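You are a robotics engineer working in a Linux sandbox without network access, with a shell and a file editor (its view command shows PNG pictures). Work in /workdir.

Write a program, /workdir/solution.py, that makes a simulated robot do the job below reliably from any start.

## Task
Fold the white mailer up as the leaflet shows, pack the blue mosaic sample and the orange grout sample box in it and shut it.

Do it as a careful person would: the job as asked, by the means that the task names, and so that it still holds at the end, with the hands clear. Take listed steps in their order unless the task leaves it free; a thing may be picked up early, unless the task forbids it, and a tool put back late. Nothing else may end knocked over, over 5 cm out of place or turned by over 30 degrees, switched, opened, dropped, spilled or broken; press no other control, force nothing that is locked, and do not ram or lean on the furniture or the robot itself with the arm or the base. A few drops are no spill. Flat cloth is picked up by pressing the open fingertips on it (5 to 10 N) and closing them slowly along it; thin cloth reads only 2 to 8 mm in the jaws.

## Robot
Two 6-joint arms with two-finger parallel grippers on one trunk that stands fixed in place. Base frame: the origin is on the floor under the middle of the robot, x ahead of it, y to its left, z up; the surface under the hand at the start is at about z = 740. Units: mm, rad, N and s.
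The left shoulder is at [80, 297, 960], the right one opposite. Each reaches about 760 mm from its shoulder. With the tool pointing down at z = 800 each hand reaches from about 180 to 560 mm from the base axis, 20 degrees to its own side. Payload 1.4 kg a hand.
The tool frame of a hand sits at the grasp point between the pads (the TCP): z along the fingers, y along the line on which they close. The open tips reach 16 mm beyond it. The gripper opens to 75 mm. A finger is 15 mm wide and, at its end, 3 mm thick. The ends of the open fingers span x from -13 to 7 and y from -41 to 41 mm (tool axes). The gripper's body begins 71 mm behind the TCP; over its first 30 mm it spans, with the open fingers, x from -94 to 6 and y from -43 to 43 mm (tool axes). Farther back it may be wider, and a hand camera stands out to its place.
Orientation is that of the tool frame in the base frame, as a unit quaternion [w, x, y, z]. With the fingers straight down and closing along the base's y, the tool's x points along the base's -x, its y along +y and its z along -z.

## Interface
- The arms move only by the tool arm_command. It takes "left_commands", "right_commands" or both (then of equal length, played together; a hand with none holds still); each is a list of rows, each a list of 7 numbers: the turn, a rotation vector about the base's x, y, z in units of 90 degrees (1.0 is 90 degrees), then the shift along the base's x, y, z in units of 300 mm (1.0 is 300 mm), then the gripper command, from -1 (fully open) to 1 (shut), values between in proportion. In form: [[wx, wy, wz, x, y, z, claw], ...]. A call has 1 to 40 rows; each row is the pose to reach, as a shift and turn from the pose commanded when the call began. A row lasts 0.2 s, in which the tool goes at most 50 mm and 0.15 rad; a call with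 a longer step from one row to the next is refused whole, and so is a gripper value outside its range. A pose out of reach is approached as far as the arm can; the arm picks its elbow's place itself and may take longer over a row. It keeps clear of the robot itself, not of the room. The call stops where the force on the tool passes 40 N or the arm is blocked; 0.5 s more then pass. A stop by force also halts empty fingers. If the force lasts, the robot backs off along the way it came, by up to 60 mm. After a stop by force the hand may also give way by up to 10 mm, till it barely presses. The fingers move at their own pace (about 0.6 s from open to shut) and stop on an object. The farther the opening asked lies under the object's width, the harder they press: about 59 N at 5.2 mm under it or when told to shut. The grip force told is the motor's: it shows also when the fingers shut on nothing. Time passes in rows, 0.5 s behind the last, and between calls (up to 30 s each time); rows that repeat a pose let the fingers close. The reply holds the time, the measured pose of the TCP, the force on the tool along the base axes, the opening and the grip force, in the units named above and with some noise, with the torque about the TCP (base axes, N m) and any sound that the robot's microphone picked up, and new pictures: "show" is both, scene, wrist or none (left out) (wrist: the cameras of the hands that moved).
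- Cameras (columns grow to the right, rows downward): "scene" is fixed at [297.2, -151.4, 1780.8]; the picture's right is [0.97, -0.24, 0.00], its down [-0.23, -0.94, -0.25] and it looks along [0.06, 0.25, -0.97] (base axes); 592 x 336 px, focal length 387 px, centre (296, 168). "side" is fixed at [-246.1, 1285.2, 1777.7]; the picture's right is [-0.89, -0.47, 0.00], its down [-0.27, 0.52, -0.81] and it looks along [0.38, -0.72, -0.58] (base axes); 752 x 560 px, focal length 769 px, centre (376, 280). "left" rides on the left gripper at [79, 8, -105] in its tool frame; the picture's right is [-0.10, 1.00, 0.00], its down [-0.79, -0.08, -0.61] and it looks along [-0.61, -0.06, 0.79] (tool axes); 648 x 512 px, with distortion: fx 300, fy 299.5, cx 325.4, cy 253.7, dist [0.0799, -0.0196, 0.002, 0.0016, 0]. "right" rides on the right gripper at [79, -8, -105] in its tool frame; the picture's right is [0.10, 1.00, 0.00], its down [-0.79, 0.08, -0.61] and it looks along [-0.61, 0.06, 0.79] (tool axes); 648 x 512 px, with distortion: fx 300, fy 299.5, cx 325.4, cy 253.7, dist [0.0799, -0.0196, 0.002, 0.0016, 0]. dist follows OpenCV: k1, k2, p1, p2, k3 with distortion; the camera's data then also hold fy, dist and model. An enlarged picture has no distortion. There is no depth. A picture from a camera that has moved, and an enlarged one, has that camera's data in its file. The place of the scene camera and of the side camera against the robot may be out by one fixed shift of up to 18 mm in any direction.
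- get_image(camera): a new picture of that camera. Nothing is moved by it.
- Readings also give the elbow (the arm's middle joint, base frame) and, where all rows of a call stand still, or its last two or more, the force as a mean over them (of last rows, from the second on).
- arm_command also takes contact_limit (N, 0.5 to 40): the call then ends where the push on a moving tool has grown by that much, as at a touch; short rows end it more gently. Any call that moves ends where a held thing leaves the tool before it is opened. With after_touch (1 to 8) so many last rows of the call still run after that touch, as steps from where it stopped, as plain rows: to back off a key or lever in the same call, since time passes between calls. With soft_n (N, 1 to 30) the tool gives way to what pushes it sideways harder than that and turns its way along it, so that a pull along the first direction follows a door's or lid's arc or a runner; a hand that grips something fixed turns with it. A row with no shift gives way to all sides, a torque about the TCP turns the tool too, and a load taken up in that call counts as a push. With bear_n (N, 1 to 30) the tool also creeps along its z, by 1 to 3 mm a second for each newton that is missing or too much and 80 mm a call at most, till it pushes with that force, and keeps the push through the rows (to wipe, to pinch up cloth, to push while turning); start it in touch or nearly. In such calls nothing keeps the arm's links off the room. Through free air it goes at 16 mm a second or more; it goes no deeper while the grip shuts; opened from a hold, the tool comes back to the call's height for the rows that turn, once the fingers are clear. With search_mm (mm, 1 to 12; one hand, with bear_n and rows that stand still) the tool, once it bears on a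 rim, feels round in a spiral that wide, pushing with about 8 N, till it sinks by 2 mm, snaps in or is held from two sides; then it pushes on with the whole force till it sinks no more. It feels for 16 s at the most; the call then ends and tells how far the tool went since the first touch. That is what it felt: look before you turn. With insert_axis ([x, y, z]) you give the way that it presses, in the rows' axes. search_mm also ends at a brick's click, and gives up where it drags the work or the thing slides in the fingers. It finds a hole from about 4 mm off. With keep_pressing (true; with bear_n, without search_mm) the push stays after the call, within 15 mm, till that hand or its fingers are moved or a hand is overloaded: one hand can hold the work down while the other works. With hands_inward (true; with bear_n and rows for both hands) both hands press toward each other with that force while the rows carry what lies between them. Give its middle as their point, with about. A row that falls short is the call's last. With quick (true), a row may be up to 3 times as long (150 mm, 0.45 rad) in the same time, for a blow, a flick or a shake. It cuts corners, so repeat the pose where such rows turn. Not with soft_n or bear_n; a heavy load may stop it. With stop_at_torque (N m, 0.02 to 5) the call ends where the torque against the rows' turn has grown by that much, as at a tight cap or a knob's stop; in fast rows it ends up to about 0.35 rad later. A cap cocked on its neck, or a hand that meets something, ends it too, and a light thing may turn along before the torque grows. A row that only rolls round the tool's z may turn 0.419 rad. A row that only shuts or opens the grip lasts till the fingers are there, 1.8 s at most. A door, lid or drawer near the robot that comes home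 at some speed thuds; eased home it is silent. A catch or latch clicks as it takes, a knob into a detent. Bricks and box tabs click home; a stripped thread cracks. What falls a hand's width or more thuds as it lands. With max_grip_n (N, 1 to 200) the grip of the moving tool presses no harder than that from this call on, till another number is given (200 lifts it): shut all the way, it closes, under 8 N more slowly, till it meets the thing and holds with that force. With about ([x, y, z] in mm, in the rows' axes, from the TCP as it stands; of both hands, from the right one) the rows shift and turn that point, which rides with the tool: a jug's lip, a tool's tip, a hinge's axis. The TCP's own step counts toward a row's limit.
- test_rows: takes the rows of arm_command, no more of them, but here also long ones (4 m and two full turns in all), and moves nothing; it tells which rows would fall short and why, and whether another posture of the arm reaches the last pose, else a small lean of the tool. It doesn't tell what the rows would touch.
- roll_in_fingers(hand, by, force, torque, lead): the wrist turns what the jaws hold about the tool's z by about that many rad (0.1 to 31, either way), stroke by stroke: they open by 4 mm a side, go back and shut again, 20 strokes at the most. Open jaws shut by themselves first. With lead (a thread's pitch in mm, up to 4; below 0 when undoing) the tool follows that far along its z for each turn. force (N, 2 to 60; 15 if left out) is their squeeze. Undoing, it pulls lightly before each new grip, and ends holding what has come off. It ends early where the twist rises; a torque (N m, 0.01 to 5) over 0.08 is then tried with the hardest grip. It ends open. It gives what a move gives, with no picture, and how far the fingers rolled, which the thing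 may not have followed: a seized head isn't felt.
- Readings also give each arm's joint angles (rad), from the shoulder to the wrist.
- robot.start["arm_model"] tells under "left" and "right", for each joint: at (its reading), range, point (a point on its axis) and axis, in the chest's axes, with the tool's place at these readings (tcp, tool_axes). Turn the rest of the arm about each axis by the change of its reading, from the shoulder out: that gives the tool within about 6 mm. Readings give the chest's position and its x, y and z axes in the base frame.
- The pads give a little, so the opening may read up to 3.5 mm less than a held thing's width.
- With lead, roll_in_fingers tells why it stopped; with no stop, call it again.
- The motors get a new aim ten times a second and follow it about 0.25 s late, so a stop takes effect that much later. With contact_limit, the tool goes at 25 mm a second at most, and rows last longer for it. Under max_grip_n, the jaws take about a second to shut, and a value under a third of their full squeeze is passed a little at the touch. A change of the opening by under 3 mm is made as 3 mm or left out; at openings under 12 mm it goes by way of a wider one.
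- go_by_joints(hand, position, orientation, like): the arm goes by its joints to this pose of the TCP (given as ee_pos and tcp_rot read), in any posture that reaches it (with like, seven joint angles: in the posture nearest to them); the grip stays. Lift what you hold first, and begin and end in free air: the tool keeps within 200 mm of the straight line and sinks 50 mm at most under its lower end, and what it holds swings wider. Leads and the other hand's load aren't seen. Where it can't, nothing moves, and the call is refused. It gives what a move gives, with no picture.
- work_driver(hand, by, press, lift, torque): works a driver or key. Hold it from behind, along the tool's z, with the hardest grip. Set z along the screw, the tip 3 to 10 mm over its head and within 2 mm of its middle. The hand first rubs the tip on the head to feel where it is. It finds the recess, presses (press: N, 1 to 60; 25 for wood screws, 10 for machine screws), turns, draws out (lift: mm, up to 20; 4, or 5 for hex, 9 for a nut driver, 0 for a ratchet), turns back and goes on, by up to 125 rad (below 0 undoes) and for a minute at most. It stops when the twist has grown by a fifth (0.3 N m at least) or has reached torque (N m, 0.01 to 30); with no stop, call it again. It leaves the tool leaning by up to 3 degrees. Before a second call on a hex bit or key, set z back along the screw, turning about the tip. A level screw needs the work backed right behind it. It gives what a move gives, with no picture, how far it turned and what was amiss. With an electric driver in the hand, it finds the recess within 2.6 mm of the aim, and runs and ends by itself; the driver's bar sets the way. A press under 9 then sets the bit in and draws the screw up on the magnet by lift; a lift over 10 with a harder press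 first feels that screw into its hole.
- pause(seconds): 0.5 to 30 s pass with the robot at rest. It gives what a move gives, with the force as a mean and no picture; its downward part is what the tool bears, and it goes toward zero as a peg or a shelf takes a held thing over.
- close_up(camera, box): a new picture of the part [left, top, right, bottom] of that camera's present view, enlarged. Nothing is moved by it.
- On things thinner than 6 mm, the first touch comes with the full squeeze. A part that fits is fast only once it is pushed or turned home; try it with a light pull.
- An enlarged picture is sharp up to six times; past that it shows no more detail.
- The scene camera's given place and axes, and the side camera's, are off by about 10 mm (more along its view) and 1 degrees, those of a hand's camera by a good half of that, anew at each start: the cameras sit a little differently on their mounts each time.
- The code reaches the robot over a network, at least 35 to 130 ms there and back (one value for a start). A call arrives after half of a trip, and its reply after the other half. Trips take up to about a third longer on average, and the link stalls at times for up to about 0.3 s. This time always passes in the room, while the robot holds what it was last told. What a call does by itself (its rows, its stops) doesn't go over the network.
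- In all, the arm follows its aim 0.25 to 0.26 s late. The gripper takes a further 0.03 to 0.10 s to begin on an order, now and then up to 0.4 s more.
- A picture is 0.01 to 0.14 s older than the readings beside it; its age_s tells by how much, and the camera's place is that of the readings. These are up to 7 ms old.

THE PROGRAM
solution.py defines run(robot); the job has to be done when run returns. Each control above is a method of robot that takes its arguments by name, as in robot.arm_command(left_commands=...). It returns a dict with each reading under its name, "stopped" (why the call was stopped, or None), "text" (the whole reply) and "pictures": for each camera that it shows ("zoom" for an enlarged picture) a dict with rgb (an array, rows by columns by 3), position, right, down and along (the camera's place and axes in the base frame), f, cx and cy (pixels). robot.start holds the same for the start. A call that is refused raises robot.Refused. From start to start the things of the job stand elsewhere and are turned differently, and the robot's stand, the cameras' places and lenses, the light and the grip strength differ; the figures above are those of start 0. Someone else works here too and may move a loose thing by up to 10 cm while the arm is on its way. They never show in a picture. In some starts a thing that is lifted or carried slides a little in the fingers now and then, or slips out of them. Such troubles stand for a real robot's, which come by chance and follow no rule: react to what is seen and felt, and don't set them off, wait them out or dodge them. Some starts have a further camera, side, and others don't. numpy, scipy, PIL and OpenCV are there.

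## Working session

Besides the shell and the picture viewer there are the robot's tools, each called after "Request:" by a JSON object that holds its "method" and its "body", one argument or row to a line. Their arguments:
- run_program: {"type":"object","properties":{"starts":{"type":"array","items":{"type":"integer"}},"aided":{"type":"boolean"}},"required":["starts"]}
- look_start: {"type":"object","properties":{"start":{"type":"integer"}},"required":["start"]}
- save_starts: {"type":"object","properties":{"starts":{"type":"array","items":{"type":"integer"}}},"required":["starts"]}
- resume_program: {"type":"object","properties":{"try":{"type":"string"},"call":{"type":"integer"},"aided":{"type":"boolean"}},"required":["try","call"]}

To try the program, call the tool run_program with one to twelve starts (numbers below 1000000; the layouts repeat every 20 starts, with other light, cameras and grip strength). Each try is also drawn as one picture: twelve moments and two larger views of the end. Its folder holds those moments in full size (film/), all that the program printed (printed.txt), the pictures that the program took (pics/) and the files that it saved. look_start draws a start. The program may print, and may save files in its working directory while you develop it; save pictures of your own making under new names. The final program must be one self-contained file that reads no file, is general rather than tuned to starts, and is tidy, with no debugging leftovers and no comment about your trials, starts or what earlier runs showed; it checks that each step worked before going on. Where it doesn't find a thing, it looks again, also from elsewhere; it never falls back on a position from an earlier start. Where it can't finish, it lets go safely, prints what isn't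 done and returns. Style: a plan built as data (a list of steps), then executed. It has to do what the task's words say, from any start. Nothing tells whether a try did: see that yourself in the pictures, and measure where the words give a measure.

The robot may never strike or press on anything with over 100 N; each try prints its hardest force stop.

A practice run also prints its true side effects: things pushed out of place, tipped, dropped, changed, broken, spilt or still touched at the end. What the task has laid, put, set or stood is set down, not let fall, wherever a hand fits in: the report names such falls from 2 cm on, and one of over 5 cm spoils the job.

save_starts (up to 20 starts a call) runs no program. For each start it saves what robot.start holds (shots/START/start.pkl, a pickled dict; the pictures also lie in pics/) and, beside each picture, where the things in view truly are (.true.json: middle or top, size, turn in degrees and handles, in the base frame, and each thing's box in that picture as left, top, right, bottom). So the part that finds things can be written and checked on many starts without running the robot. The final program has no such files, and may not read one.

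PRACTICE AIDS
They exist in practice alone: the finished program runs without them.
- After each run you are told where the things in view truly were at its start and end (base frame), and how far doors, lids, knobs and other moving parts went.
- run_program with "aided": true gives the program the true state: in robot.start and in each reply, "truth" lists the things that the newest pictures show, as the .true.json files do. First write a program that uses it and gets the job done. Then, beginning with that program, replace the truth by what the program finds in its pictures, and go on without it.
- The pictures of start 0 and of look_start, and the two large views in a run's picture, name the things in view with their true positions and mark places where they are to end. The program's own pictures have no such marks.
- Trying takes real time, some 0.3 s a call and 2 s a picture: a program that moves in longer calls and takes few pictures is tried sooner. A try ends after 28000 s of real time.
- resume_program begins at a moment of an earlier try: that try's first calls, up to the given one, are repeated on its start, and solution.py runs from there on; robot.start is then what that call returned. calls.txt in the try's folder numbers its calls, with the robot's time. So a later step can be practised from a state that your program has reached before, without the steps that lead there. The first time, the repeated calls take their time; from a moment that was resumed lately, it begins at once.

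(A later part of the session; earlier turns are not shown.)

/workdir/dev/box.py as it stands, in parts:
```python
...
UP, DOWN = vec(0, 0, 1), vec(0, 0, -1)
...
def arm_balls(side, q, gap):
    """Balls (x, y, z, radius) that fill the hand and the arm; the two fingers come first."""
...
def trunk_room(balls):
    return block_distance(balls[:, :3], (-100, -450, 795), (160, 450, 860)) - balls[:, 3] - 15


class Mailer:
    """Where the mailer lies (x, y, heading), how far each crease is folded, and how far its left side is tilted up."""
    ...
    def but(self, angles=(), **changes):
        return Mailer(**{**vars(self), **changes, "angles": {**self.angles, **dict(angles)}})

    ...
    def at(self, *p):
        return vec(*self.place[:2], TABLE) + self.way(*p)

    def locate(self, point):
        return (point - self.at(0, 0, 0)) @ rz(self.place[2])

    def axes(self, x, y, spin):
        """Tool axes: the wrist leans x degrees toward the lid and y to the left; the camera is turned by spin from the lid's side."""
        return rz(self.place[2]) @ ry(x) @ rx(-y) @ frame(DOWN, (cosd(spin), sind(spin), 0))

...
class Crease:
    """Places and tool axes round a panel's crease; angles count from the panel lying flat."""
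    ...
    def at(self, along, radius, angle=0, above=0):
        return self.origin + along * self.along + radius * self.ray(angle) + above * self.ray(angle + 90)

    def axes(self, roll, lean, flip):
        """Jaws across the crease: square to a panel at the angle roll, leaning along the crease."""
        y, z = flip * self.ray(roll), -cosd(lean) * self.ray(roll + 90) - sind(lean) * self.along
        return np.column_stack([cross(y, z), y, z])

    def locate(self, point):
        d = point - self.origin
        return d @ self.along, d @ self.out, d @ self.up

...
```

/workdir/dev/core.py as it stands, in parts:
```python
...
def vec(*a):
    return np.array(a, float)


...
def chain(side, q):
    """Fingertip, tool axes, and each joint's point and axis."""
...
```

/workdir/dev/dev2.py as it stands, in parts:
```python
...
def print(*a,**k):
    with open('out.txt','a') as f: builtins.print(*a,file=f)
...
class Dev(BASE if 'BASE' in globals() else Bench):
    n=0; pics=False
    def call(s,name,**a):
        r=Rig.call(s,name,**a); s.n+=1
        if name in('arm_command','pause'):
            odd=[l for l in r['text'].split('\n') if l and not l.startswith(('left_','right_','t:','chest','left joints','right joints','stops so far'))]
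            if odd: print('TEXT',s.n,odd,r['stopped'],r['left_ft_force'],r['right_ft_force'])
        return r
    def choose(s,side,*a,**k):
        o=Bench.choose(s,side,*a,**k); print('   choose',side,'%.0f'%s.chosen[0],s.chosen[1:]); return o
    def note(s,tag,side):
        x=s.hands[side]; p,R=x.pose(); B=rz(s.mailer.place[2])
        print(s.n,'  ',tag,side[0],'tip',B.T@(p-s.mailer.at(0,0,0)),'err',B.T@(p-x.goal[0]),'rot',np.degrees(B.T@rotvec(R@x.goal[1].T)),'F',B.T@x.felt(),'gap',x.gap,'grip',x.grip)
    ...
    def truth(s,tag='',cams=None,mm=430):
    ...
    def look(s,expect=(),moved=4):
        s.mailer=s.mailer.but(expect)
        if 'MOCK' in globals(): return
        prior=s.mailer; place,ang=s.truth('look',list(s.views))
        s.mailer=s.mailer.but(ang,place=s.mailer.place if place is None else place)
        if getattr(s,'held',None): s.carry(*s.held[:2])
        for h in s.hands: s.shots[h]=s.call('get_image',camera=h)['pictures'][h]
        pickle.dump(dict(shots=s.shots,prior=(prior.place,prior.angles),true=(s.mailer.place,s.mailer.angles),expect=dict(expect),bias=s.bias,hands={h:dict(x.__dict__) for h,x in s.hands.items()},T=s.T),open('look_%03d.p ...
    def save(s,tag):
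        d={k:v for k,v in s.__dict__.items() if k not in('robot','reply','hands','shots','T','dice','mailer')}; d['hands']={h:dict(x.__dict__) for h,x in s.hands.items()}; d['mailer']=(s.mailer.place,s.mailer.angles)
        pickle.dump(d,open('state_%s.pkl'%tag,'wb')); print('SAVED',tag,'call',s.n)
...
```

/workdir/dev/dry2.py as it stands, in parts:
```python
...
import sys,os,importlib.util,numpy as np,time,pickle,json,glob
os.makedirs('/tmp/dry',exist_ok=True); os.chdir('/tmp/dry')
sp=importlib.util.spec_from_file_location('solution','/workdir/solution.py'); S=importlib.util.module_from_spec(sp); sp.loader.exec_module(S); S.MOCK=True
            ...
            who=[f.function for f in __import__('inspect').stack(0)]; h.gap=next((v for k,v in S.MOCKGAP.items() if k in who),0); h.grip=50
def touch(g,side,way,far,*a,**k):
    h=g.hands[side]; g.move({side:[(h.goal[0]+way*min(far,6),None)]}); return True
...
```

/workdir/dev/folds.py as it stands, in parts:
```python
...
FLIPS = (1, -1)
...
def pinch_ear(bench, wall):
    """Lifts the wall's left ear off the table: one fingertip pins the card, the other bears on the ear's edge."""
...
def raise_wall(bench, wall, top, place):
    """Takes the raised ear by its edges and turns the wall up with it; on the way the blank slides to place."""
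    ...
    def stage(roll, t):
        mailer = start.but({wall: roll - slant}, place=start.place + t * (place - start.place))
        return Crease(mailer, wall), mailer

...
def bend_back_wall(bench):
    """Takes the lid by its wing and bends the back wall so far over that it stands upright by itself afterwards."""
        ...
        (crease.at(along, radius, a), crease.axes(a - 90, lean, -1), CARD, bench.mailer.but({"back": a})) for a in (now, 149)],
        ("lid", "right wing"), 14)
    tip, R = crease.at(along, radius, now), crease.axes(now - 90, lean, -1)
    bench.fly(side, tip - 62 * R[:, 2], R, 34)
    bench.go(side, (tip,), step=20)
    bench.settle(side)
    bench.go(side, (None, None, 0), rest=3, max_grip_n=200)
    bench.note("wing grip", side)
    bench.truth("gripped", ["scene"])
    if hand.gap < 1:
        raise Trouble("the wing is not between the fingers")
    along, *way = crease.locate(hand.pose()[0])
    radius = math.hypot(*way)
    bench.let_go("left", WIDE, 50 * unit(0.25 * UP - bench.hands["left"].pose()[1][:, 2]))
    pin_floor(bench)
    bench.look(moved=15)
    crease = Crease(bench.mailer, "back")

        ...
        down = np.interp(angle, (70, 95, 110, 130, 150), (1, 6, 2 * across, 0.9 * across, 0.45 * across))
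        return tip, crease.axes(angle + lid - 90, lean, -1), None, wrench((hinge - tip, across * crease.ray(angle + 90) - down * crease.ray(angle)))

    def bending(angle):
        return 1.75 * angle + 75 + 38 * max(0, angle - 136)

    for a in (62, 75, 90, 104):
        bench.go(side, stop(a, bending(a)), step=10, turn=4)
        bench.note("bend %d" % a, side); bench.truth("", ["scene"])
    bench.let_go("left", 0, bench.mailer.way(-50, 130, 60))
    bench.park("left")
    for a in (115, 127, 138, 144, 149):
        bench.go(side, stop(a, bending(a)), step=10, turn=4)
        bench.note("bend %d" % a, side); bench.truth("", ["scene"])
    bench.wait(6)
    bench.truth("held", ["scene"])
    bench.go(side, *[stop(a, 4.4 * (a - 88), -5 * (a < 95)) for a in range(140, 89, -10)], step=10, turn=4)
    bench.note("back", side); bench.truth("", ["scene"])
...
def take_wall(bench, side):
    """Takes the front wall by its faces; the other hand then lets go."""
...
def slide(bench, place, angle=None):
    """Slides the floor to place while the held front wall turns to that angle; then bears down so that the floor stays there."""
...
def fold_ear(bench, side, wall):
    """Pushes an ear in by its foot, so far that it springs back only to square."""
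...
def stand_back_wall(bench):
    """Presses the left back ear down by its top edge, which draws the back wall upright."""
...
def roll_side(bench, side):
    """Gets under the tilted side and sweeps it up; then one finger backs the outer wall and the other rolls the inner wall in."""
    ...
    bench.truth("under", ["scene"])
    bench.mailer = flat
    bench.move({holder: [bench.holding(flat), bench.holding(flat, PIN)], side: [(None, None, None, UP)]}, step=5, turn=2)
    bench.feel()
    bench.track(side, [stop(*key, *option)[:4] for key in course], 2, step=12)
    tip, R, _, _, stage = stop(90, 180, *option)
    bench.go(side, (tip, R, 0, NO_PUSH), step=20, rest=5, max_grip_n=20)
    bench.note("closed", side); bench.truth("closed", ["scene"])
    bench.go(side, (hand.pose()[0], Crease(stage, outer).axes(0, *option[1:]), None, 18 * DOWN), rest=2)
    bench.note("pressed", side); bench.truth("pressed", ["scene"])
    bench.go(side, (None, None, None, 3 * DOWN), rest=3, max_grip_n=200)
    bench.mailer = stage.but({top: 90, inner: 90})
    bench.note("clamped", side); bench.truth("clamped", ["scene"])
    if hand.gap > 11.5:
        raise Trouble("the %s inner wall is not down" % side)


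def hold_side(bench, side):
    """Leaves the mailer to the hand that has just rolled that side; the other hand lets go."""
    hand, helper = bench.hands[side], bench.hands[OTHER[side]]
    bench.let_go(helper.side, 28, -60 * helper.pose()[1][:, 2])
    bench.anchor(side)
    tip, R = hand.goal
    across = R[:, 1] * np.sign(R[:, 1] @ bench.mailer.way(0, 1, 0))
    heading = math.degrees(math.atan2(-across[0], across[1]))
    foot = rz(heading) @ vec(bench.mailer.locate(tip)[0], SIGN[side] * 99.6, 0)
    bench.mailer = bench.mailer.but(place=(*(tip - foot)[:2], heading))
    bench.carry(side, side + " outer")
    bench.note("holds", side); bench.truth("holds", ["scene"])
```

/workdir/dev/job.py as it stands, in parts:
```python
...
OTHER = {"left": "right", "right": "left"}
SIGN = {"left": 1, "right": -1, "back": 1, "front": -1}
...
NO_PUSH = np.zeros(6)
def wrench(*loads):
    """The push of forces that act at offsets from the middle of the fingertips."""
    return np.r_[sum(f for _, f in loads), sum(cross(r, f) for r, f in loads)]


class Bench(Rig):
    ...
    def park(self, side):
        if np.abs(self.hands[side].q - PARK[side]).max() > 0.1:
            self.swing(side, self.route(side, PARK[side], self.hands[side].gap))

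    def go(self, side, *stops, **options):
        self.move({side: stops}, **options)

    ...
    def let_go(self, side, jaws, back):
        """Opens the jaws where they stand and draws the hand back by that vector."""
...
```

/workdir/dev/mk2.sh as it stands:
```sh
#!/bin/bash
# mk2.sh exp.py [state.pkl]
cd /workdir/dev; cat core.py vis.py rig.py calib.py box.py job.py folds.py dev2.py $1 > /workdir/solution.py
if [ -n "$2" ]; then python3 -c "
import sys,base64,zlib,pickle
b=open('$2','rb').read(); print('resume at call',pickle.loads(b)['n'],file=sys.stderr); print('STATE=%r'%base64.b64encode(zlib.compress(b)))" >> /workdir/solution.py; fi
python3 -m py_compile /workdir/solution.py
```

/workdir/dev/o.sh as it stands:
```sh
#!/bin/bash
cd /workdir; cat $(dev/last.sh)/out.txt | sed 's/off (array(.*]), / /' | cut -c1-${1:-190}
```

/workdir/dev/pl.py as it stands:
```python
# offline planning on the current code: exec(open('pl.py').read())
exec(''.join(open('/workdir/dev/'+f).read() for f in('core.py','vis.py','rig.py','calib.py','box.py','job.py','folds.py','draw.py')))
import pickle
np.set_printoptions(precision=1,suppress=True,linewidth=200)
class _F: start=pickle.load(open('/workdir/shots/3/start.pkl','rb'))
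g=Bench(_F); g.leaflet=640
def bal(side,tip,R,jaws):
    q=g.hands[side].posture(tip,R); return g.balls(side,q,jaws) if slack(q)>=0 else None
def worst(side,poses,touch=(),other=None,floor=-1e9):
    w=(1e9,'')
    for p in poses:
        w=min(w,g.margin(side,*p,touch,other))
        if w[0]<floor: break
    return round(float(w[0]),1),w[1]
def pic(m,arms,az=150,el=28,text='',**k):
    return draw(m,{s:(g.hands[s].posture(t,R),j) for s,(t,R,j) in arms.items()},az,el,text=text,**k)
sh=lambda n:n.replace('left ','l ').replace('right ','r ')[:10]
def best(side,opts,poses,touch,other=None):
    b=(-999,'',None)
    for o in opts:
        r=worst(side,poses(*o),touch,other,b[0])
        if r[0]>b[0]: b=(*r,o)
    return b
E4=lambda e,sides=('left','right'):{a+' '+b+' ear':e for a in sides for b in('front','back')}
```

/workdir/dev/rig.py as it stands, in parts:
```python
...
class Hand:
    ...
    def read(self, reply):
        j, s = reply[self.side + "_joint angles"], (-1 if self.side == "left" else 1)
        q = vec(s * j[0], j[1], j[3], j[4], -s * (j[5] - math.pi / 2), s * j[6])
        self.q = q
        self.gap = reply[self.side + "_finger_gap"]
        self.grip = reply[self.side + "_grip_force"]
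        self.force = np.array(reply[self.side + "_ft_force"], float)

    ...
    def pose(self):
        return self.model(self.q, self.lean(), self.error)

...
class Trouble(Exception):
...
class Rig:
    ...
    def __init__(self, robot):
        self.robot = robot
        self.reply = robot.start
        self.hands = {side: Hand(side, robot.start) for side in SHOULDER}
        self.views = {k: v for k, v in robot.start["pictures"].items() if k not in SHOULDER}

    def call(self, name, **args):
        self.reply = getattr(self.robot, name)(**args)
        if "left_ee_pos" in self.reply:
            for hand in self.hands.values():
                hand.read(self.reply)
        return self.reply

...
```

```bash
cd /workdir/dev; python3 - <<'E'
s=open('rig.py').read()
s=s.replace("""        self.reply = robot.start
        self.hands""","""        self.reply, self.clicks = robot.start, 0
        self.hands""")
s=s.replace("""        if "left_ee_pos" in self.reply:""","""        self.clicks += sum(line.count("click") for line in self.reply["text"].splitlines() if line.startswith("heard"))
        if "left_ee_pos" in self.reply:""")
open('rig.py','w').write(s)
s=open('dev2.py').read()
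s=s.replace("n=0; pics=False","n=0; pics=False; clicks=0")
open('dev2.py','w').write(s)
s=open('folds.py').read()
a=s.index('''    bench.go(side, (hand.pose()[0], Crease(stage, outer).axes(0, *option[1:]), None, 18 * DOWN), rest=2)''')
b=s.index('def hold_side')
s=s[:a]+'''    if hand.gap > 11.5:
        bench.go(side, (None, None, 0), rest=3, max_grip_n=200)
    bench.mailer = stage.but({top: 69, inner: 111})
    if hand.gap > 11.5:
        raise Trouble("the %s inner wall is not down" % side)


def seat_side(bench, side):
    """Presses the rolled wall down with the palm, while the jaws keep its tabs over their slots, till both click."""
    hand, wanted = bench.hands[side], bench.clicks + 2
    crease = Crease(bench.mailer, side + " outer")
    R = crease.axes(0, -47, SIGN[side])

    def press(height, force, jaws=None):
        tip = crease.at(16, crease.locate(hand.pose()[0])[1], 0, height)
        bench.go(side, (tip, R, jaws, wrench((-55 * crease.along, force * DOWN))), step=10, turn=4, rest=2)
        bench.note("press %d" % force, side); bench.truth("", ["scene"])

    for _ in range(3):
        bench.go(side, (None, None, 15, NO_PUSH), max_grip_n=200)
        press(25, 0)
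        bench.go(side, (None, None, 0), rest=6, max_grip_n=6)
        for force in (9, 14, 19):
            press(16, force)
        height = crease.locate(hand.pose()[0])[2]
        for force in (18, 23, 27, 31):
            if bench.clicks < wanted:
                press(height - 1, force, 16)
        press(height, 2)
        if bench.clicks >= wanted:
            bench.mailer = bench.mailer.but({side + " top": 88, side + " inner": 92})
            return
    raise Trouble("the %s tabs do not click" % side)


'''+s[b:]
s=s.replace('''    hand, helper = bench.hands[side], bench.hands[OTHER[side]]
    bench.let_go(helper.side, 28,''','''    hand, helper = bench.hands[side], bench.hands[OTHER[side]]
    crease = Crease(bench.mailer, side + " outer")
    bench.go(side, (crease.at(-6, crease.locate(hand.pose()[0])[1], 0, 23), crease.axes(0, -29, SIGN[side]), 15, NO_PUSH), step=10, turn=4, max_grip_n=200)
    bench.go(side, (None, None, 0), rest=3)
    bench.let_go(helper.side, 28,''')
s=s.replace('''        bench.note("bend %d" % a, side); bench.truth("", ["scene"])
''','')
s=s.replace('''    bench.truth("gripped", ["scene"])
''','')
open('folds.py','w').write(s)
E
cat > x1.py <<'E'
def exp(g):
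    g.park('right')
    pinch_ear(g,'back'); raise_wall(g,'back',56,vec(438,275,-12)); g.save('a')
    bend_back_wall(g); g.save('b')
    g.park('right')
    pinch_ear(g,'front'); raise_wall(g,'front',42,vec(400,235,10)); g.save('c')
    take_wall(g,'right'); slide(g,vec(400,225,0),89); g.save('d')
    fold_ear(g,'left','back'); fold_ear(g,'left','front'); stand_back_wall(g); g.save('e')
    roll_side(g,'left'); seat_side(g,'left'); hold_side(g,'left'); slide(g,vec(395,255,-2)); g.look(); g.save('f')
    fold_ear(g,'right','back'); fold_ear(g,'right','front'); slide(g,vec(400,235,17)); g.look(); g.save('g')
    roll_side(g,'right'); seat_side(g,'right'); g.look(); g.save('h')
E
./mk2.sh x1.py; sed -i "s/^def touch(g/S.Dev.clicks=property(lambda s:2*s.n,lambda s,v:0)\ndef touch(g/" dry2.py; time python3 dry2.py 0 1 2 3 4 5 6 7 8 9 2>&1 | cut -c1-260 > /tmp/d1.txt & time python3 dry2.py 10 11 12 13 14 15 16 17 18 19 2>&1 | cut -c1-260 > /tmp/d2.txt; wait; cat /tmp/d1.txt /tmp/d2.txt
```

```text
0 6s 38 23 19 19 21 21 19 19 33 33 20 20 14 14 13 13 12 19 12 19 22 22 15 15 9 11 10 14 []
1 6s 25 19 21 33 19 20 14 33 20 14 13 13 12 19 22 12 19 22 15 15 11 17 11 []
2 6s 33 19 14 21 19 33 20 14 13 12 19 22 13 12 19 15 22 11 15 15 []
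3 6s 29 19 21 19 33 20 14 13 12 19 22 13 15 12 19 22 11 15 16 []
4 7s 38 []
5 6s  []
6 6s 33 36 19 19 21 21 19 19 33 33 20 20 14 14 13 13 12 12 19 19 22 22 15 15 11 11 15 17 []
7 6s 38 19 []
8 6s 37 []
9 6s 19 34 21 19 19 21 19 33 20 33 20 14 14 13 13 12 12 19 19 22 22 15 15 11 11 12 17 []
10 6s 39 19 21 19 []
11 6s 39 19 21 19 17 33 20 []
12 6s 34 9 19 21 19 11 33 20 14 []
13 6s 39 19 21 11 19 33 20 13 14 []
14 6s 39 19 21 19 33 20 14 13 13 12 19 22 12 19 22 15 15 9 11 13 14 []
15 6s 38 19 19 21 21 19 19 33 33 20 20 14 14 13 13 12 12 19 19 22 22 15 15 11 9 10 17 []
16 6s  []
17 6s 40 39 19 19 21 21 19 19 33 33 20 20 14 14 13 13 12 19 12 22 19 22 15 15 11 9 17 12 []
18 6s 37 21 19 19 21 19 33 20 33 20 14 14 13 13 12 19 12 19 22 22 15 15 11 11 17 17 []
19 6s 19 34 21 19 19 21 19 33 20 33 20 14 14 13 13 12 12 19 19 22 22 15 15 11 11 12 17 []
real	1m2.597s
user	1m1.934s
sys	0m0.116s

real	1m2.751s
user	1m2.359s
sys	0m0.098s
```

```bash
cd /workdir/dev; sed -i "s#os.makedirs('/tmp/dry',exist_ok=True); os.chdir('/tmp/dry')#D='/tmp/dry%d'%os.getpid(); os.makedirs(D,exist_ok=True); os.chdir(D)#" dry2.py; python3 - <<'E'
import json,glob
for n in range(20):
    T={t['name']:t for f in glob.glob(f'/workdir/shots/{n}/pics/*.true.json') for t in json.load(open(f))['things']}
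    m=T['white mailer']; print(n,m['centre'][:2],m['yaw']+90,'side' if glob.glob(f'/workdir/shots/{n}/pics/*side.png') else '-',*[(T[k]['centre'][:2],T[k]['yaw']) for k in('blue mosaic sample','orange grout sample box')])
E
```

```text
0 [315.0, 242.0] 2.0 side ([332.0, -121.0], -90.0) ([422.0, -124.0], -95.0)
1 [276.0, 66.0] -17.0 side ([261.0, -256.0], -86.0) ([351.0, -252.0], -91.0)
2 [301.0, 284.0] 8.0 side ([230.0, -182.0], -85.0) ([319.0, -177.0], -90.0)
3 [397.0, 145.0] -1.0 side ([439.0, -185.0], -83.0) ([528.0, -176.0], -88.0)
4 [266.0, 249.0] -31.0 side ([247.0, -142.0], -82.0) ([336.0, -133.0], -87.0)
5 [371.0, 194.0] 23.0 side ([399.0, -114.0], -97.0) ([487.0, -128.0], -102.0)
6 [389.0, 150.0] -6.0 side ([403.0, -182.0], -83.0) ([493.0, -174.0], -88.0)
7 [251.0, 242.0] 7.0 side ([348.0, -136.0], -85.0) ([438.0, -131.0], -90.0)
8 [324.0, 68.0] -20.0 side ([354.0, -271.0], -98.0) ([442.0, -286.0], -103.0)
9 [342.0, 97.0] 19.0 side ([369.0, -217.0], -94.0) ([459.0, -226.0], -99.0)
10 [465.0, 157.0] 29.0 side ([429.0, -174.0], -90.0) ([519.0, -177.0], -95.0)
11 [405.0, 163.0] -14.0 side ([350.0, -187.0], -86.0) ([440.0, -184.0], -91.0)
12 [446.0, 212.0] -5.0 side ([388.0, -138.0], -77.0) ([477.0, -121.0], -82.0)
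13 [264.0, 191.0] 18.0 side ([299.0, -178.0], -70.0) ([384.0, -149.0], -75.0)
14 [304.0, 182.0] 5.0 side ([355.0, -173.0], -93.0) ([445.0, -180.0], -98.0)
15 [312.0, 68.0] -13.0 side ([464.0, -223.0], 78.0) ([376.0, -202.0], 73.0)
16 [376.0, 143.0] 23.0 side ([381.0, -189.0], -85.0) ([471.0, -185.0], -90.0)
17 [296.0, 219.0] 6.0 side ([244.0, -138.0], 162.0) ([213.0, -222.0], 157.0)
18 [309.0, 86.0] -30.0 side ([268.0, -221.0], -90.0) ([358.0, -224.0], -95.0)
19 [346.0, 182.0] -7.0 side ([400.0, -155.0], 89.0) ([310.0, -150.0], 84.0)
```

Request:
{"method": "run_program", "body": {
  "starts": [1,10,4],
  "aided": true
}}

```text
start 1: the program ran to its end; ended at 209 s after 130 calls; force stops 0; side effects: none; picture: runs/065_start1/film.png
truly, at the start (base frame, mm): white mailer middle [276.0, 66.0, 741.0], turned -107.0 degrees; blue mosaic sample middle [261.0, -256.0, 760.0], turned -86.0 degrees; white mailer inside top [280.0, 65.0, 743.0], turned -107.0 degrees; orange grout sample box middle [351.0, -252.0, 761.0], turned -91.0 degrees; sample board middle [306.0, -254.0, 746.0], turned -88.0 degrees; white mailer left inner wall middle [336.0, 261.0, 741.0], turned to 0.0 degrees (shut 90.0, open 0.0); white mailer left wall top middle [326.0, 228.0, 741.0], turned to 0.0 degrees (shut 90.0, open 0.0); white mailer right inner wall middle [217.0, -129.0, 741.0], turned to 0.0 degrees (shut 90.0, open 0.0); white mailer right wall top middle [227.0, -96.0, 741.0], turned to 0.0 degrees (shut 90.0, open 0.0); white mailer right back ear middle [329.0, -85.0, 741.0], turned to 0.0 degrees (shut 90.0, open 0.0); white mailer left outer wall middle [316.0, 195.0, 741.0], turned to 0.0 degrees (shut 90.0, open 0.0); white mailer right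 outer wall middle [237.0, -63.0, 741.0], turned to 0.0 degrees (shut 90.0, open 0.0); white mailer right lid wing middle [425.0, -100.0, 741.0], turned to 0.0 degrees (shut 90.0, open 0.0); blue work shorts middle [414.0, -468.0, 772.0], its own corners (two of the hem, then the upper outer ends) [[454.0, -420.0, 741.0], [344.0, -440.0, 741.0], [327.0, -417.0, 766.0], [457.0, -377.0, 745.0]], the middle of its top edge [329.0, -460.0, 785.0], 20% lying open; white mailer left front ear middle [224.0, 217.0, 741.0], turned to -0.0 degrees (shut 90.0, open 0.0); white mailer left back ear middle [404.0, 161.0, 741.0], turned to 0.0 degrees (shut 90.0, open 0.0)
truly, at the end (base frame, mm): white mailer middle [450.0, 268.0, 741.0], turned -99.0 degrees; blue mosaic sample middle [261.0, -256.0, 760.0], turned -86.0 degrees; white mailer inside top [454.0, 267.0, 743.0], turned -99.0 degrees; orange grout sample box middle [351.0, -252.0, 761.0], turned -91.0 degrees; white mailer left front ear middle [378.0, 410.0, 742.0], turned to 0.0 degrees (shut 90.0, open 0.0); white mailer left outer wall middle [472.0, 401.0, 742.0], turned to 0.2 degrees (shut 90.0, open 0.0); white mailer left wall top middle [477.0, 435.0, 742.0], turned to 1.0 degrees (shut 90.0, open 0.0); white mailer front wall middle [356.0, 283.0, 742.0], turned to 0.0 degrees (shut 90.0, open 0.0); white mailer left inner wall middle [483.0, 469.0, 743.0], turned to 1.1 degrees (shut 90.0, open 0.0); white mailer left back ear middle [543.0, 382.0, 771.0], turned to -16.0 degrees (shut 90.0, open 0.0); white mailer left lid wing middle [540.0, 370.0, 868.0], turned to 0.1 degrees (shut 90.0, open 0.0); white mailer back wall middle [515.0, 257.0, 773.0], turned to 86.9 degrees (shut 90.0, open 0.0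); white mailer lid middle [521.0, 256.0, 867.0], turned to -1.4 degrees (shut 90.0, open 0.0); white mailer tuck flap middle [528.0, 255.0, 957.0], turned to 0.0 degrees (shut 90.0, open 0.0); white mailer right front ear middle [336.0, 156.0, 742.0], turned to 1.2 degrees (shut 90.0, open 0.0); white mailer right outer wall middle [428.0, 135.0, 742.0], turned to 0.6 degrees (shut 90.0, open 0.0)
truly, parts that move: white mailer left inner wall turns from 90 (shut) to 0 (open) degrees: 0 at the start, 0 to 1.1 on the way, 1.1 at the end; white mailer left wall top turns from 90 (shut) to 0 (open) degrees: 0 at the start, 0 to 1 on the way, 1 at the end; white mailer right inner wall turns from 90 (shut) to 0 (open) degrees: 0 at the start, 0 to 0 on the way, 0 at the end; white mailer right wall top turns from 90 (shut) to 0 (open) degrees: 0 at the start, 0 to 0.4 on the way, 0.4 at the end; white mailer right back ear turns from 90 (shut) to 0 (open) degrees: 0 at the start, -36.7 to 0 on the way, -16.6 at the end; white mailer left outer wall turns from 90 (shut) to 0 (open) degrees: 0 at the start, -0.6 to 0.9 on the way, 0.2 at the end; white mailer right outer wall turns from 90 (shut) to 0 (open) degrees: 0 at the start, 0 to 1.1 on the way, 0.6 at the end; white mailer right lid wing turns from 90 (shut) to 0 (open) degrees: 0 at the start, -2.6 to 2.1 on the way, 1.5 at the end

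start 10: the program ran to its end; ended at 160 s after 89 calls; force stops 0; side effects: sample mailer right dust is still touched; picture: runs/065_start10/film.png
truly, at the start (base frame, mm): white mailer middle [465.0, 157.0, 741.0], turned -61.0 degrees; blue mosaic sample middle [429.0, -174.0, 760.0], turned -90.0 degrees; white mailer inside top [469.0, 159.0, 743.0], turned -61.0 degrees; orange grout sample box middle [519.0, -177.0, 761.0], turned -95.0 degrees; white mailer left inner wall middle [367.0, 336.0, 741.0], turned to 0.0 degrees (shut 90.0, open 0.0); white mailer left wall top middle [384.0, 306.0, 741.0], turned to 0.0 degrees (shut 90.0, open 0.0); blue work shorts middle [564.0, -368.0, 772.0], its own corners (two of the hem, then the upper outer ends) [[604.0, -320.0, 741.0], [494.0, -340.0, 741.0], [477.0, -317.0, 766.0], [607.0, -277.0, 745.0]], the middle of its top edge [479.0, -360.0, 785.0], 20% lying open; white mailer left outer wall middle [400.0, 275.0, 741.0], turned to 0.0 degrees (shut 90.0, open 0.0); white mailer left front ear middle [321.0, 224.0, 741.0], turned to -0.0 degrees (shut 90.0, open 0.0); white mailer left back ear middle [486.0, 315.0, 741.0], turned to 0.0 degrees (shut 90.0, open 0.0); sample board middle [474.0, -176.0, 746.0], turned -92.0 degrees; white mailer left lid wing middle [577.0, 350.0, 741.0], turned to 0.0 degrees (shut 90.0, open 0.0)
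truly, at the end (base frame, mm): white mailer middle [414.0, 282.0, 741.0], turned -101.0 degrees; blue mosaic sample middle [429.0, -174.0, 760.0], turned -90.0 degrees; white mailer inside top [418.0, 282.0, 743.0], turned -101.0 degrees; orange grout sample box middle [519.0, -177.0, 761.0], turned -95.0 degrees; white mailer right lid wing middle [353.0, 176.0, 813.0], turned to 1.4 degrees (shut 90.0, open 0.0); white mailer right outer wall middle [389.0, 150.0, 742.0], turned to 0.6 degrees (shut 90.0, open 0.0); white mailer right back ear middle [433.0, 149.0, 765.0], turned to -12.6 degrees (shut 90.0, open 0.0); white mailer right wall top middle [383.0, 115.0, 742.0], turned to 0.3 degrees (shut 90.0, open 0.0); white mailer right front ear middle [298.0, 173.0, 743.0], turned to 1.2 degrees (shut 90.0, open 0.0); white mailer right inner wall middle [376.0, 82.0, 743.0], turned to 0.0 degrees (shut 90.0, open 0.0); white mailer lid middle [376.0, 290.0, 812.0], turned to 5.0 degrees (shut 90.0, open 0.0); white mailer back wall middle [452.0, 275.0, 761.0], turned to 143.0 degrees (shut 90.0, open 0.0); white mailer front wall middle [321.0, 300.0, 742.0], turned to 1.2 degrees (shut 90.0, open 0.0); white mailer tuck flap middle [300.0, 304.0, 860.0], turned to -0.0 degrees (shut 90.0, open 0.0); white mailer left lid wing middle [396.0, 403.0, 813.0], turned to 0.1 degrees (shut 90.0, open 0.0); white mailer left back ear middle [481.0, 400.0, 765.0], turned to -13.0 degrees (shut 90.0, open 0.0)
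truly, parts that move: white mailer left inner wall turns from 90 (shut) to 0 (open) degrees: 0 at the start, 0 to 0.5 on the way, 0.5 at the end; white mailer left wall top turns from 90 (shut) to 0 (open) degrees: 0 at the start, 0 to 0.8 on the way, 0.8 at the end; white mailer left outer wall turns from 90 (shut) to 0 (open) degrees: 0 at the start, -1.5 to 1.5 on the way, -1.5 at the end; white mailer left front ear turns from 90 (shut) to 0 (open) degrees: -0 at the start, -0 to 1.3 on the way, 1.3 at the end; white mailer left back ear turns from 90 (shut) to 0 (open) degrees: 0 at the start, -13 to 38.3 on the way, -13 at the end; white mailer left lid wing turns from 90 (shut) to 0 (open) degrees: 0 at the start, 0 to 0.1 on the way, 0.1 at the end; white mailer front wall turns from 90 (shut) to 0 (open) degrees: 0 at the start, 0 to 1.4 on the way, 1.2 at the end; white mailer right front ear turns from 90 (shut) to 0 (open) degrees: -0 at the start, -0 to 1.2 on the way, 1.2 at the end

start 4: the program ran to its end; ended at 146 s after 87 calls; force stops 0; side effects: sample mailer right dust is still touched; picture: runs/065_start4/film.png
truly, at the start (base frame, mm): white mailer middle [266.0, 249.0, 741.0], turned -121.0 degrees; blue mosaic sample middle [247.0, -142.0, 760.0], turned -82.0 degrees; white mailer inside top [270.0, 247.0, 743.0], turned -121.0 degrees; orange grout sample box middle [336.0, -133.0, 761.0], turned -87.0 degrees; white mailer right back ear middle [279.0, 90.0, 741.0], turned to 0.0 degrees (shut 90.0, open 0.0); white mailer right lid wing middle [369.0, 51.0, 741.0], turned to 0.0 degrees (shut 90.0, open 0.0); sample board middle [291.0, -138.0, 746.0], turned -84.0 degrees; white mailer right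 inner wall middle [160.0, 75.0, 741.0], turned to 0.0 degrees (shut 90.0, open 0.0); white mailer right wall top middle [177.0, 104.0, 741.0], turned to 0.0 degrees (shut 90.0, open 0.0); white mailer right outer wall middle [196.0, 134.0, 741.0], turned to 0.0 degrees (shut 90.0, open 0.0); white mailer back wall middle [348.0, 199.0, 741.0], turned to -0.0 degrees (shut 90.0, open 0.0); white mailer left back ear middle [414.0, 309.0, 741.0], turned to 0.0 degrees (shut 90.0, open 0.0); white mailer left outer wall middle [337.0, 364.0, 741.0], turned to 0.0 degrees (shut 90.0, open 0.0); white mailer lid middle [428.0, 150.0, 741.0], turned to 0.0 degrees (shut 90.0, open 0.0); white mailer front wall middle [185.0, 298.0, 741.0], turned to 0.0 degrees (shut 90.0, open 0.0); white mailer left wall top middle [355.0, 394.0, 741.0], turned to 0.0 degrees (shut 90.0, open 0.0)
truly, at the end (base frame, mm): white mailer middle [424.0, 271.0, 742.0], turned -104.0 degrees; blue mosaic sample middle [247.0, -142.0, 760.0], turned -82.0 degrees; white mailer inside top [428.0, 270.0, 743.0], turned -104.0 degrees; orange grout sample box middle [336.0, -133.0, 761.0], turned -87.0 degrees; white mailer right lid wing middle [357.0, 168.0, 812.0], turned to 2.1 degrees (shut 90.0, open 0.0); white mailer right outer wall middle [392.0, 140.0, 742.0], turned to 0.5 degrees (shut 90.0, open 0.0); white mailer right back ear middle [436.0, 136.0, 765.0], turned to -13.7 degrees (shut 90.0, open 0.0); white mailer right wall top middle [384.0, 106.0, 742.0], turned to 0.4 degrees (shut 90.0, open 0.0); white mailer right front ear middle [302.0, 168.0, 743.0], turned to 1.3 degrees (shut 90.0, open 0.0); white mailer right inner wall middle [376.0, 72.0, 743.0], turned to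 0.0 degrees (shut 90.0, open 0.0); white mailer lid middle [385.0, 280.0, 812.0], turned to 4.7 degrees (shut 90.0, open 0.0); white mailer back wall middle [461.0, 262.0, 760.0], turned to 143.4 degrees (shut 90.0, open 0.0); white mailer front wall middle [331.0, 293.0, 742.0], turned to 1.2 degrees (shut 90.0, open 0.0); white mailer tuck flap middle [311.0, 298.0, 860.0], turned to -0.0 degrees (shut 90.0, open 0.0); white mailer left lid wing middle [411.0, 393.0, 813.0], turned to 0.1 degrees (shut 90.0, open 0.0); white mailer left back ear middle [496.0, 385.0, 765.0], turned to -14.3 degrees (shut 90.0, open 0.0)
truly, parts that move: white mailer right back ear turns from 90 (shut) to 0 (open) degrees: 0 at the start, -13.7 to 0 on the way, -13.7 at the end; white mailer right lid wing turns from 90 (shut) to 0 (open) degrees: 0 at the start, -1.7 to 2.1 on the way, 2.1 at the end; white mailer right inner wall turns from 90 (shut) to 0 (open) degrees: 0 at the start, 0 to 0 on the way, 0 at the end; white mailer right wall top turns from 90 (shut) to 0 (open) degrees: 0 at the start, 0 to 0.4 on the way, 0.4 at the end; white mailer right outer wall turns from 90 (shut) to 0 (open) degrees: 0 at the start, 0 to 1.4 on the way, 0.5 at the end; white mailer back wall turns from 90 (shut) to 0 (open) degrees: -0 at the start, -0 to 143.4 on the way, 143.4 at the end; white mailer left back ear turns from 90 (shut) to 0 (open) degrees: 0 at the start, -14.3 to 39.4 on the way, -14.3 at the end; white mailer left outer wall turns from 90 (shut) to 0 (open) degrees: 0 at the start, -1.6 to 0.8 on the way, -1.6 at the end
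```

```bash
cd /workdir; for d in runs/065_*; do echo "=== $d"; grep -v choose $d/out.txt | sed 's/off (array(.*]), / /' | grep -E "look|SAVED|Trouble|Error|TEXT|^left|^right" | cut -c1-170; done
```

```text
=== runs/065_start1
right 0.88 [ 1.6  1.5 -4.4 -3.7 35.2 23.7] [3.9 1.7 5.3] [273.4  73.1 -16.3]
left 0.62 [ 18.  -10.1  11.6  55.5  21.4  -1.8] [-8.  -1.4  2.2] [266.9  72.9 -15.4]
20 t=0 look box [266.9  72.9 -15.4]  741.0, 0) 
SAVED cal call 22
44 t=0 look box [266.9  71.9 -15.4]  742.0, 0) LBE=16.0
66 t=0 look box [444.9 271.9 -11.8]  742.0, 0) B=58.3 LBE=15.7
SAVED a call 68
80 t=0 look box [441.9 271.9 -11.1]  741.0, 0) B=53.6 LBE=16.1 L=4.4
102 t=0 look box [439.9 275.9  -8.3]  741.0, 0) B=87.6 RBE=-16.6
SAVED b call 104
128 t=0 look box [440.9 274.9  -7.7]  741.0, 0) B=86.9 LBE=-16.0
    raise Trouble("the ear did not come up")
<run_path>.Trouble: the ear did not come up
=== runs/065_start10
right 0.68 [  0.2  -9.8   1.2 -31.9  13.4 -26.8] [ 1.4 -3.6 -4.8] [469.2 159.4  29.1]
left 0.77 [ -5.5 -14.   -3.3 -57.8 -12.9  47. ] [-9.9  3.8  8.6] [477.8 152.8  28.1]
20 t=0 look box [477.8 152.8  28.1]  741.0, 0) 
SAVED cal call 22
41 t=0 look box [477.8 152.8  28.1]  742.0, 0) LBE=17.1
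61 t=0 look box [437.8 276.8 -12.3]  743.0, 1) B=57.4 LBE=16.9
SAVED a call 63
75 t=0 look box [432.8 276.8 -11.3]  741.0, 0) B=52.4 LBE=16.7 L=4.7 RW=2.1
TEXT 89 ["right hand out of reach, approached as far as the arm can: row 2 (row 2: the arm would meet the robot's body; short by 7.0 mm and 0.035 rad)"] None [0.0, 0.0, -
right_finger_gap: 2.1
right_grip_force: 57.0
right_joint angles: [1.047, 1.004, 0.0, 2.025, -1.23, 1.559, -1.007]
right_elbow: [181.1, -89.7, 1102.0]
right hand out of reach, approached as far as the arm can: row 2 (row 2: the arm would meet the robot's body; short by 7.0 mm and 0.035 rad)
right joints allow a turn about the tool's z of: [3.142, 0.0]
=== runs/065_start4
right 0.72 [  0.3  -6.9  -3.2 -38.1  -0.5 -65.3] [ 3.4 -2.8 -6.8] [276.1 246.8 -31.3]
left 0.80 [-1.1  0.7  8.1 -9.  54.1 59.8] [ 5.5  0.9 -1.1] [267.8 253.8 -30.6]
20 t=0 look box [267.8 253.8 -30.6]  741.0, 0) 
SAVED cal call 22
42 t=0 look box [267.8 253.8 -30.6]  742.0, 0) LBE=17.8
60 t=0 look box [435.8 271.8 -13.1]  742.0, 0) B=59.1 LBE=18.8
SAVED a call 62
73 t=0 look box [430.8 272.8 -13.2]  741.0, 0) B=54.6 LBE=18.7 L=4.6
TEXT 87 ["right hand out of reach, approached as far as the arm can: row 3 (row 3: the arm would meet the robot's body; short by 13.0 mm and 0.052 rad)"] None [-0.3, 0.7,
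right_finger_gap: 2.2
right_grip_force: 51.1
right_joint angles: [1.044, 0.993, 0.0, 2.053, -1.244, 1.6, -0.958]
right_elbow: [180.8, -92.1, 1103.9]
right hand out of reach, approached as far as the arm can: row 3 (row 3: the arm would meet the robot's body; short by 13.0 mm and 0.052 rad)
right joints allow a turn about the tool's z of: [2.967, 0.0]
```

```bash
cd /workdir; for s in 1 10 4; do grep -E "squeeze|rolled|choose left|wing grip|  back " runs/065_start$s/out.txt | cut -c1-170; echo; done; grep -E "squeeze|rolled" runs/05[45]_start3/out.txt | cut -c1-190; sed -n '105,128p' runs/065_start1/calls.txt | tr '\n' ';'
```

```text
   choose left 42 ('table', (0, 1))
38    squeeze l tip [ 89.7 129.5   1.2] err [-0.2 -0.5 -1.9] rot [ 0.1  0.2 -0.1] F [  0.1  -2.2 -21.6] gap 58.0 grip 12.7
39    rolled l tip [ 90.2 123.5  21.2] err [ 0.5 -1.1  2.5] rot [ 0.1 -0.1 -0.4] F [  0.7  -4.7 -18.2] gap 57.0 grip 6.0
   choose left 19 ('floor', (0, 1))
74    wing grip r tip [ 112.9 -106.2   89. ] err [-5.2 -0.2 -0.2] rot [0.2 0.8 1.1] F [ 0.3  0.2 -0.6] gap 2.1 grip 57.0
   choose left 20 ('lid', (-35, 15, 225))
97    back r tip [  63.3 -102.1  106.2] err [-4.   4.1  4.7] rot [ 1.  -0.8  0.9] F [-0.7 -3.2 -4.8] gap 1.9 grip 57.4
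   choose left 22 ('lid', (0, 1))
122    squeeze l tip [-88.1 136.3   3.1] err [ 0.6  6.2 -2.3] rot [ 2.6  0.8 -0.7] F [  0.1  -4.3 -21.3] gap 50.5 grip 1.8
123    rolled l tip [-90.3 128.7  16.6] err [-2.5 -3.3 -1.8] rot [-0.5  0.4  0.3] F [  0.5  -4.4 -18.1] gap 48.8 grip 0.0

   choose left 22 ('table', (-20, 1))
35    squeeze l tip [ 90.3 129.5   6.6] err [-0.3  1.2  0.8] rot [ 0.5 -0.2 -0.4] F [ -0.4  -3.4 -23.1] gap 62.0 grip 11.0
36    rolled l tip [ 90.3 122.3  26.6] err [ 0.  -1.9  1.4] rot [-0.   0.3 -0.4] F [  0.1  -4.9 -17.5] gap 60.2 grip 0.7
   choose left 16 ('floor', (0, 1))
69    wing grip r tip [ 117.1 -105.9   88. ] err [-2.4  0.1 -0.3] rot [-0.1  0.6  0.3] F [ 0.6  0.4 -1. ] gap 2.1 grip 57.1
   choose left 20 ('lid', (-35, 15, 225))

   choose left 24 ('table', (0, 1))
36    squeeze l tip [ 89.7 129.1   4.1] err [-0.9 -0.5  0.3] rot [ 0.1  0.2 -0.1] F [  0.2  -2.9 -21.5] gap 62.8 grip 15.3
37    rolled l tip [ 88.6 122.4  23.1] err [-1.  -1.4  0.1] rot [0.3 0.2 0. ] F [  0.3  -4.1 -18.4] gap 60.8 grip 4.5
   choose left 14 ('left inner', (0, -1))
67    wing grip r tip [ 116.5 -104.    92.5] err [-0.4  2.   2.6] rot [ 0.5 -0.2  0.1] F [-0.1 -1.5  0.5] gap 2.0 grip 50.2
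   choose left 13 ('table', (-35, 15, 225))

runs/054_start3/out.txt:38    squeeze l tip [ 90.3 128.8   2.6] err [-0.3 -2.1 -0.2] rot [-0.2  0.1  0. ] F [  0.2  -2.2 -22.5] gap 62.1 grip 14.4
runs/054_start3/out.txt:39    rolled l tip [ 90.4 123.   23.1] err [ 0.1 -0.5  1.8] rot [-0.1  0.   0.1] F [  1.   -5.3 -17.1] gap 60.2 grip 2.9
runs/055_start3/out.txt:126    squeeze l tip [-88.3 131.3   2.3] err [ 0.3  0.7 -1. ] rot [ 0.2 -0.3  0.3] F [  0.2  -2.8 -19.8] gap 60.6 grip 8.5
runs/055_start3/out.txt:127    rolled l tip [-87.5 125.5  21.9] err [ 0.4 -0.6  1.4] rot [ 0.1 -0.5  0.8] F [  0.9  -4.6 -17.5] gap 59.0 grip 0.0
105 175.9 s arm_command;106 178.4 s arm_command;107 179.6 s arm_command;108 180.6 s arm_command;109 181.5 s arm_command;110 182.5 s arm_command;111 183.2 s arm_command;112 184.0 s arm_command;113 184.8 s arm_command;114 185.5 s arm_command;115 186.3 s arm_command;116 188.5 s arm_command;117 189.9 s arm_command;118 191.2 s arm_command;119 192.6 s arm_command;120 194.0 s arm_command;121 195.1 s arm_command;122 196.5 s arm_command;123 202.3 s arm_command;124 205.8 s pause;125 208.0 s arm_command;126 209.2 s arm_command;127 209.2 s close_up;128 209.3 s close_up;
```

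```bash
cd /workdir/dev; cat > /tmp/a.py <<'E'
exec(open('/workdir/dev/pl.py').read())
for j in ([1.047,1.004,0,2.025,-1.23,1.559,-1.007],[1.044, 0.993, 0.0, 2.053, -1.244, 1.6, -0.958]):
    q=vec(j[0],j[1],j[3],j[4],-(j[5]-math.pi/2),j[6]); b=arm_balls('right',q,2); r=trunk_room(b); k=np.argsort(r)[:4]; print(r[k],k-len(b),b[k]); print(chain('right',q)[2])
for x in (438,446,454,462):
  for y,hd in ((275,-12),(260,-12),(260,-5)):
    m=Mailer((x-5,y,hd),{'back':54,'left back ear':17}); c=Crease(m,'back')
    w=[worst('right',[(c.at(-106,103,a),c.axes(a-90,-69,-1),3,m.but({'back':a}))],('lid','right wing')) for a in (54,100,149)]
    m=Mailer((x,y,hd),{'back':59,'left back ear':17}); c=Crease(m,'back')
    print(x,y,hd,w,best('left',product((0,10,-10,20,-20),FLIPS),lambda l,f:[(c.at(127,33,59,3),c.axes(56,l,f),56,m)],('back','left back ear','left outer','left wing')))
E
python3 /tmp/a.py
```

```text
[18.2 18.2 21.9 30.4] [ -9 -12  -8 -11] [[225.  -14.4 865.   32. ]
 [225.  -14.4 865.   32. ]
 [219.5 -23.8 894.6  32. ]
 [234.5   2.  881.2  32. ]]
[[  60.  -300.   960. ]
 [  70.  -282.7  960. ]
 [ 181.4  -89.8 1101.8]
 [ 225.   -14.4  865. ]
 [ 261.    48.1  848.3]
 [ 261.    48.1  848.3]]
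[16.3 16.3 21.  28.9] [ -9 -12  -8 -11] [[223.  -19.7 866.   32. ]
 [223.  -19.7 866.   32. ]
 [217.8 -28.7 895.8  32. ]
 [232.6  -3.3 882.1  32. ]]
[[  60.  -300.   960. ]
 [  70.1 -282.7  960. ]
 [ 181.2  -91.5 1104.2]
 [ 223.   -19.7  866. ]
 [ 259.2   42.6  849.1]
 [ 259.2   42.6  849.1]]
438 275 -12 [(20.7, 'right wing'), (20.8, 'right wing'), (20.7, 'right wing')] (22.5, 'table', (-10, -1))
438 260 -12 [(20.7, 'right wing'), (20.8, 'right wing'), (19.3, 'reach')] (22.5, 'table', (-10, -1))
438 260 -5 [(-200.0, 'reach'), (20.8, 'right wing'), (20.3, 'reach')] (22.6, 'table', (10, 1))
446 275 -12 [(13.8, 'reach'), (20.8, 'right wing'), (20.7, 'right wing')] (22.5, 'table', (-10, -1))
446 260 -12 [(20.7, 'right wing'), (20.8, 'right wing'), (20.7, 'right wing')] (22.5, 'table', (-10, -1))
446 260 -5 [(-200.0, 'reach'), (20.8, 'right wing'), (20.6, 'right wing')] (22.6, 'table', (10, 1))
454 275 -12 [(0.9, 'reach'), (20.8, 'right wing'), (20.7, 'right wing')] (22.4, 'table', (-10, -1))
454 260 -12 [(12.1, 'reach'), (20.8, 'right wing'), (20.7, 'right wing')] (22.4, 'table', (-10, -1))
454 260 -5 [(-200.0, 'reach'), (20.8, 'right wing'), (20.6, 'right wing')] (22.5, 'table', (10, 1))
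462 275 -12 [(-100.1, 'reach'), (20.8, 'right wing'), (20.7, 'right wing')] (22.4, 'table', (-10, -1))
462 260 -12 [(-1.6, 'reach'), (20.8, 'right wing'), (20.7, 'right wing')] (22.4, 'table', (-10, -1))
462 260 -5 [(-200.0, 'reach'), (20.8, 'right wing'), (20.6, 'right wing')] (22.5, 'table', (10, 1))
```

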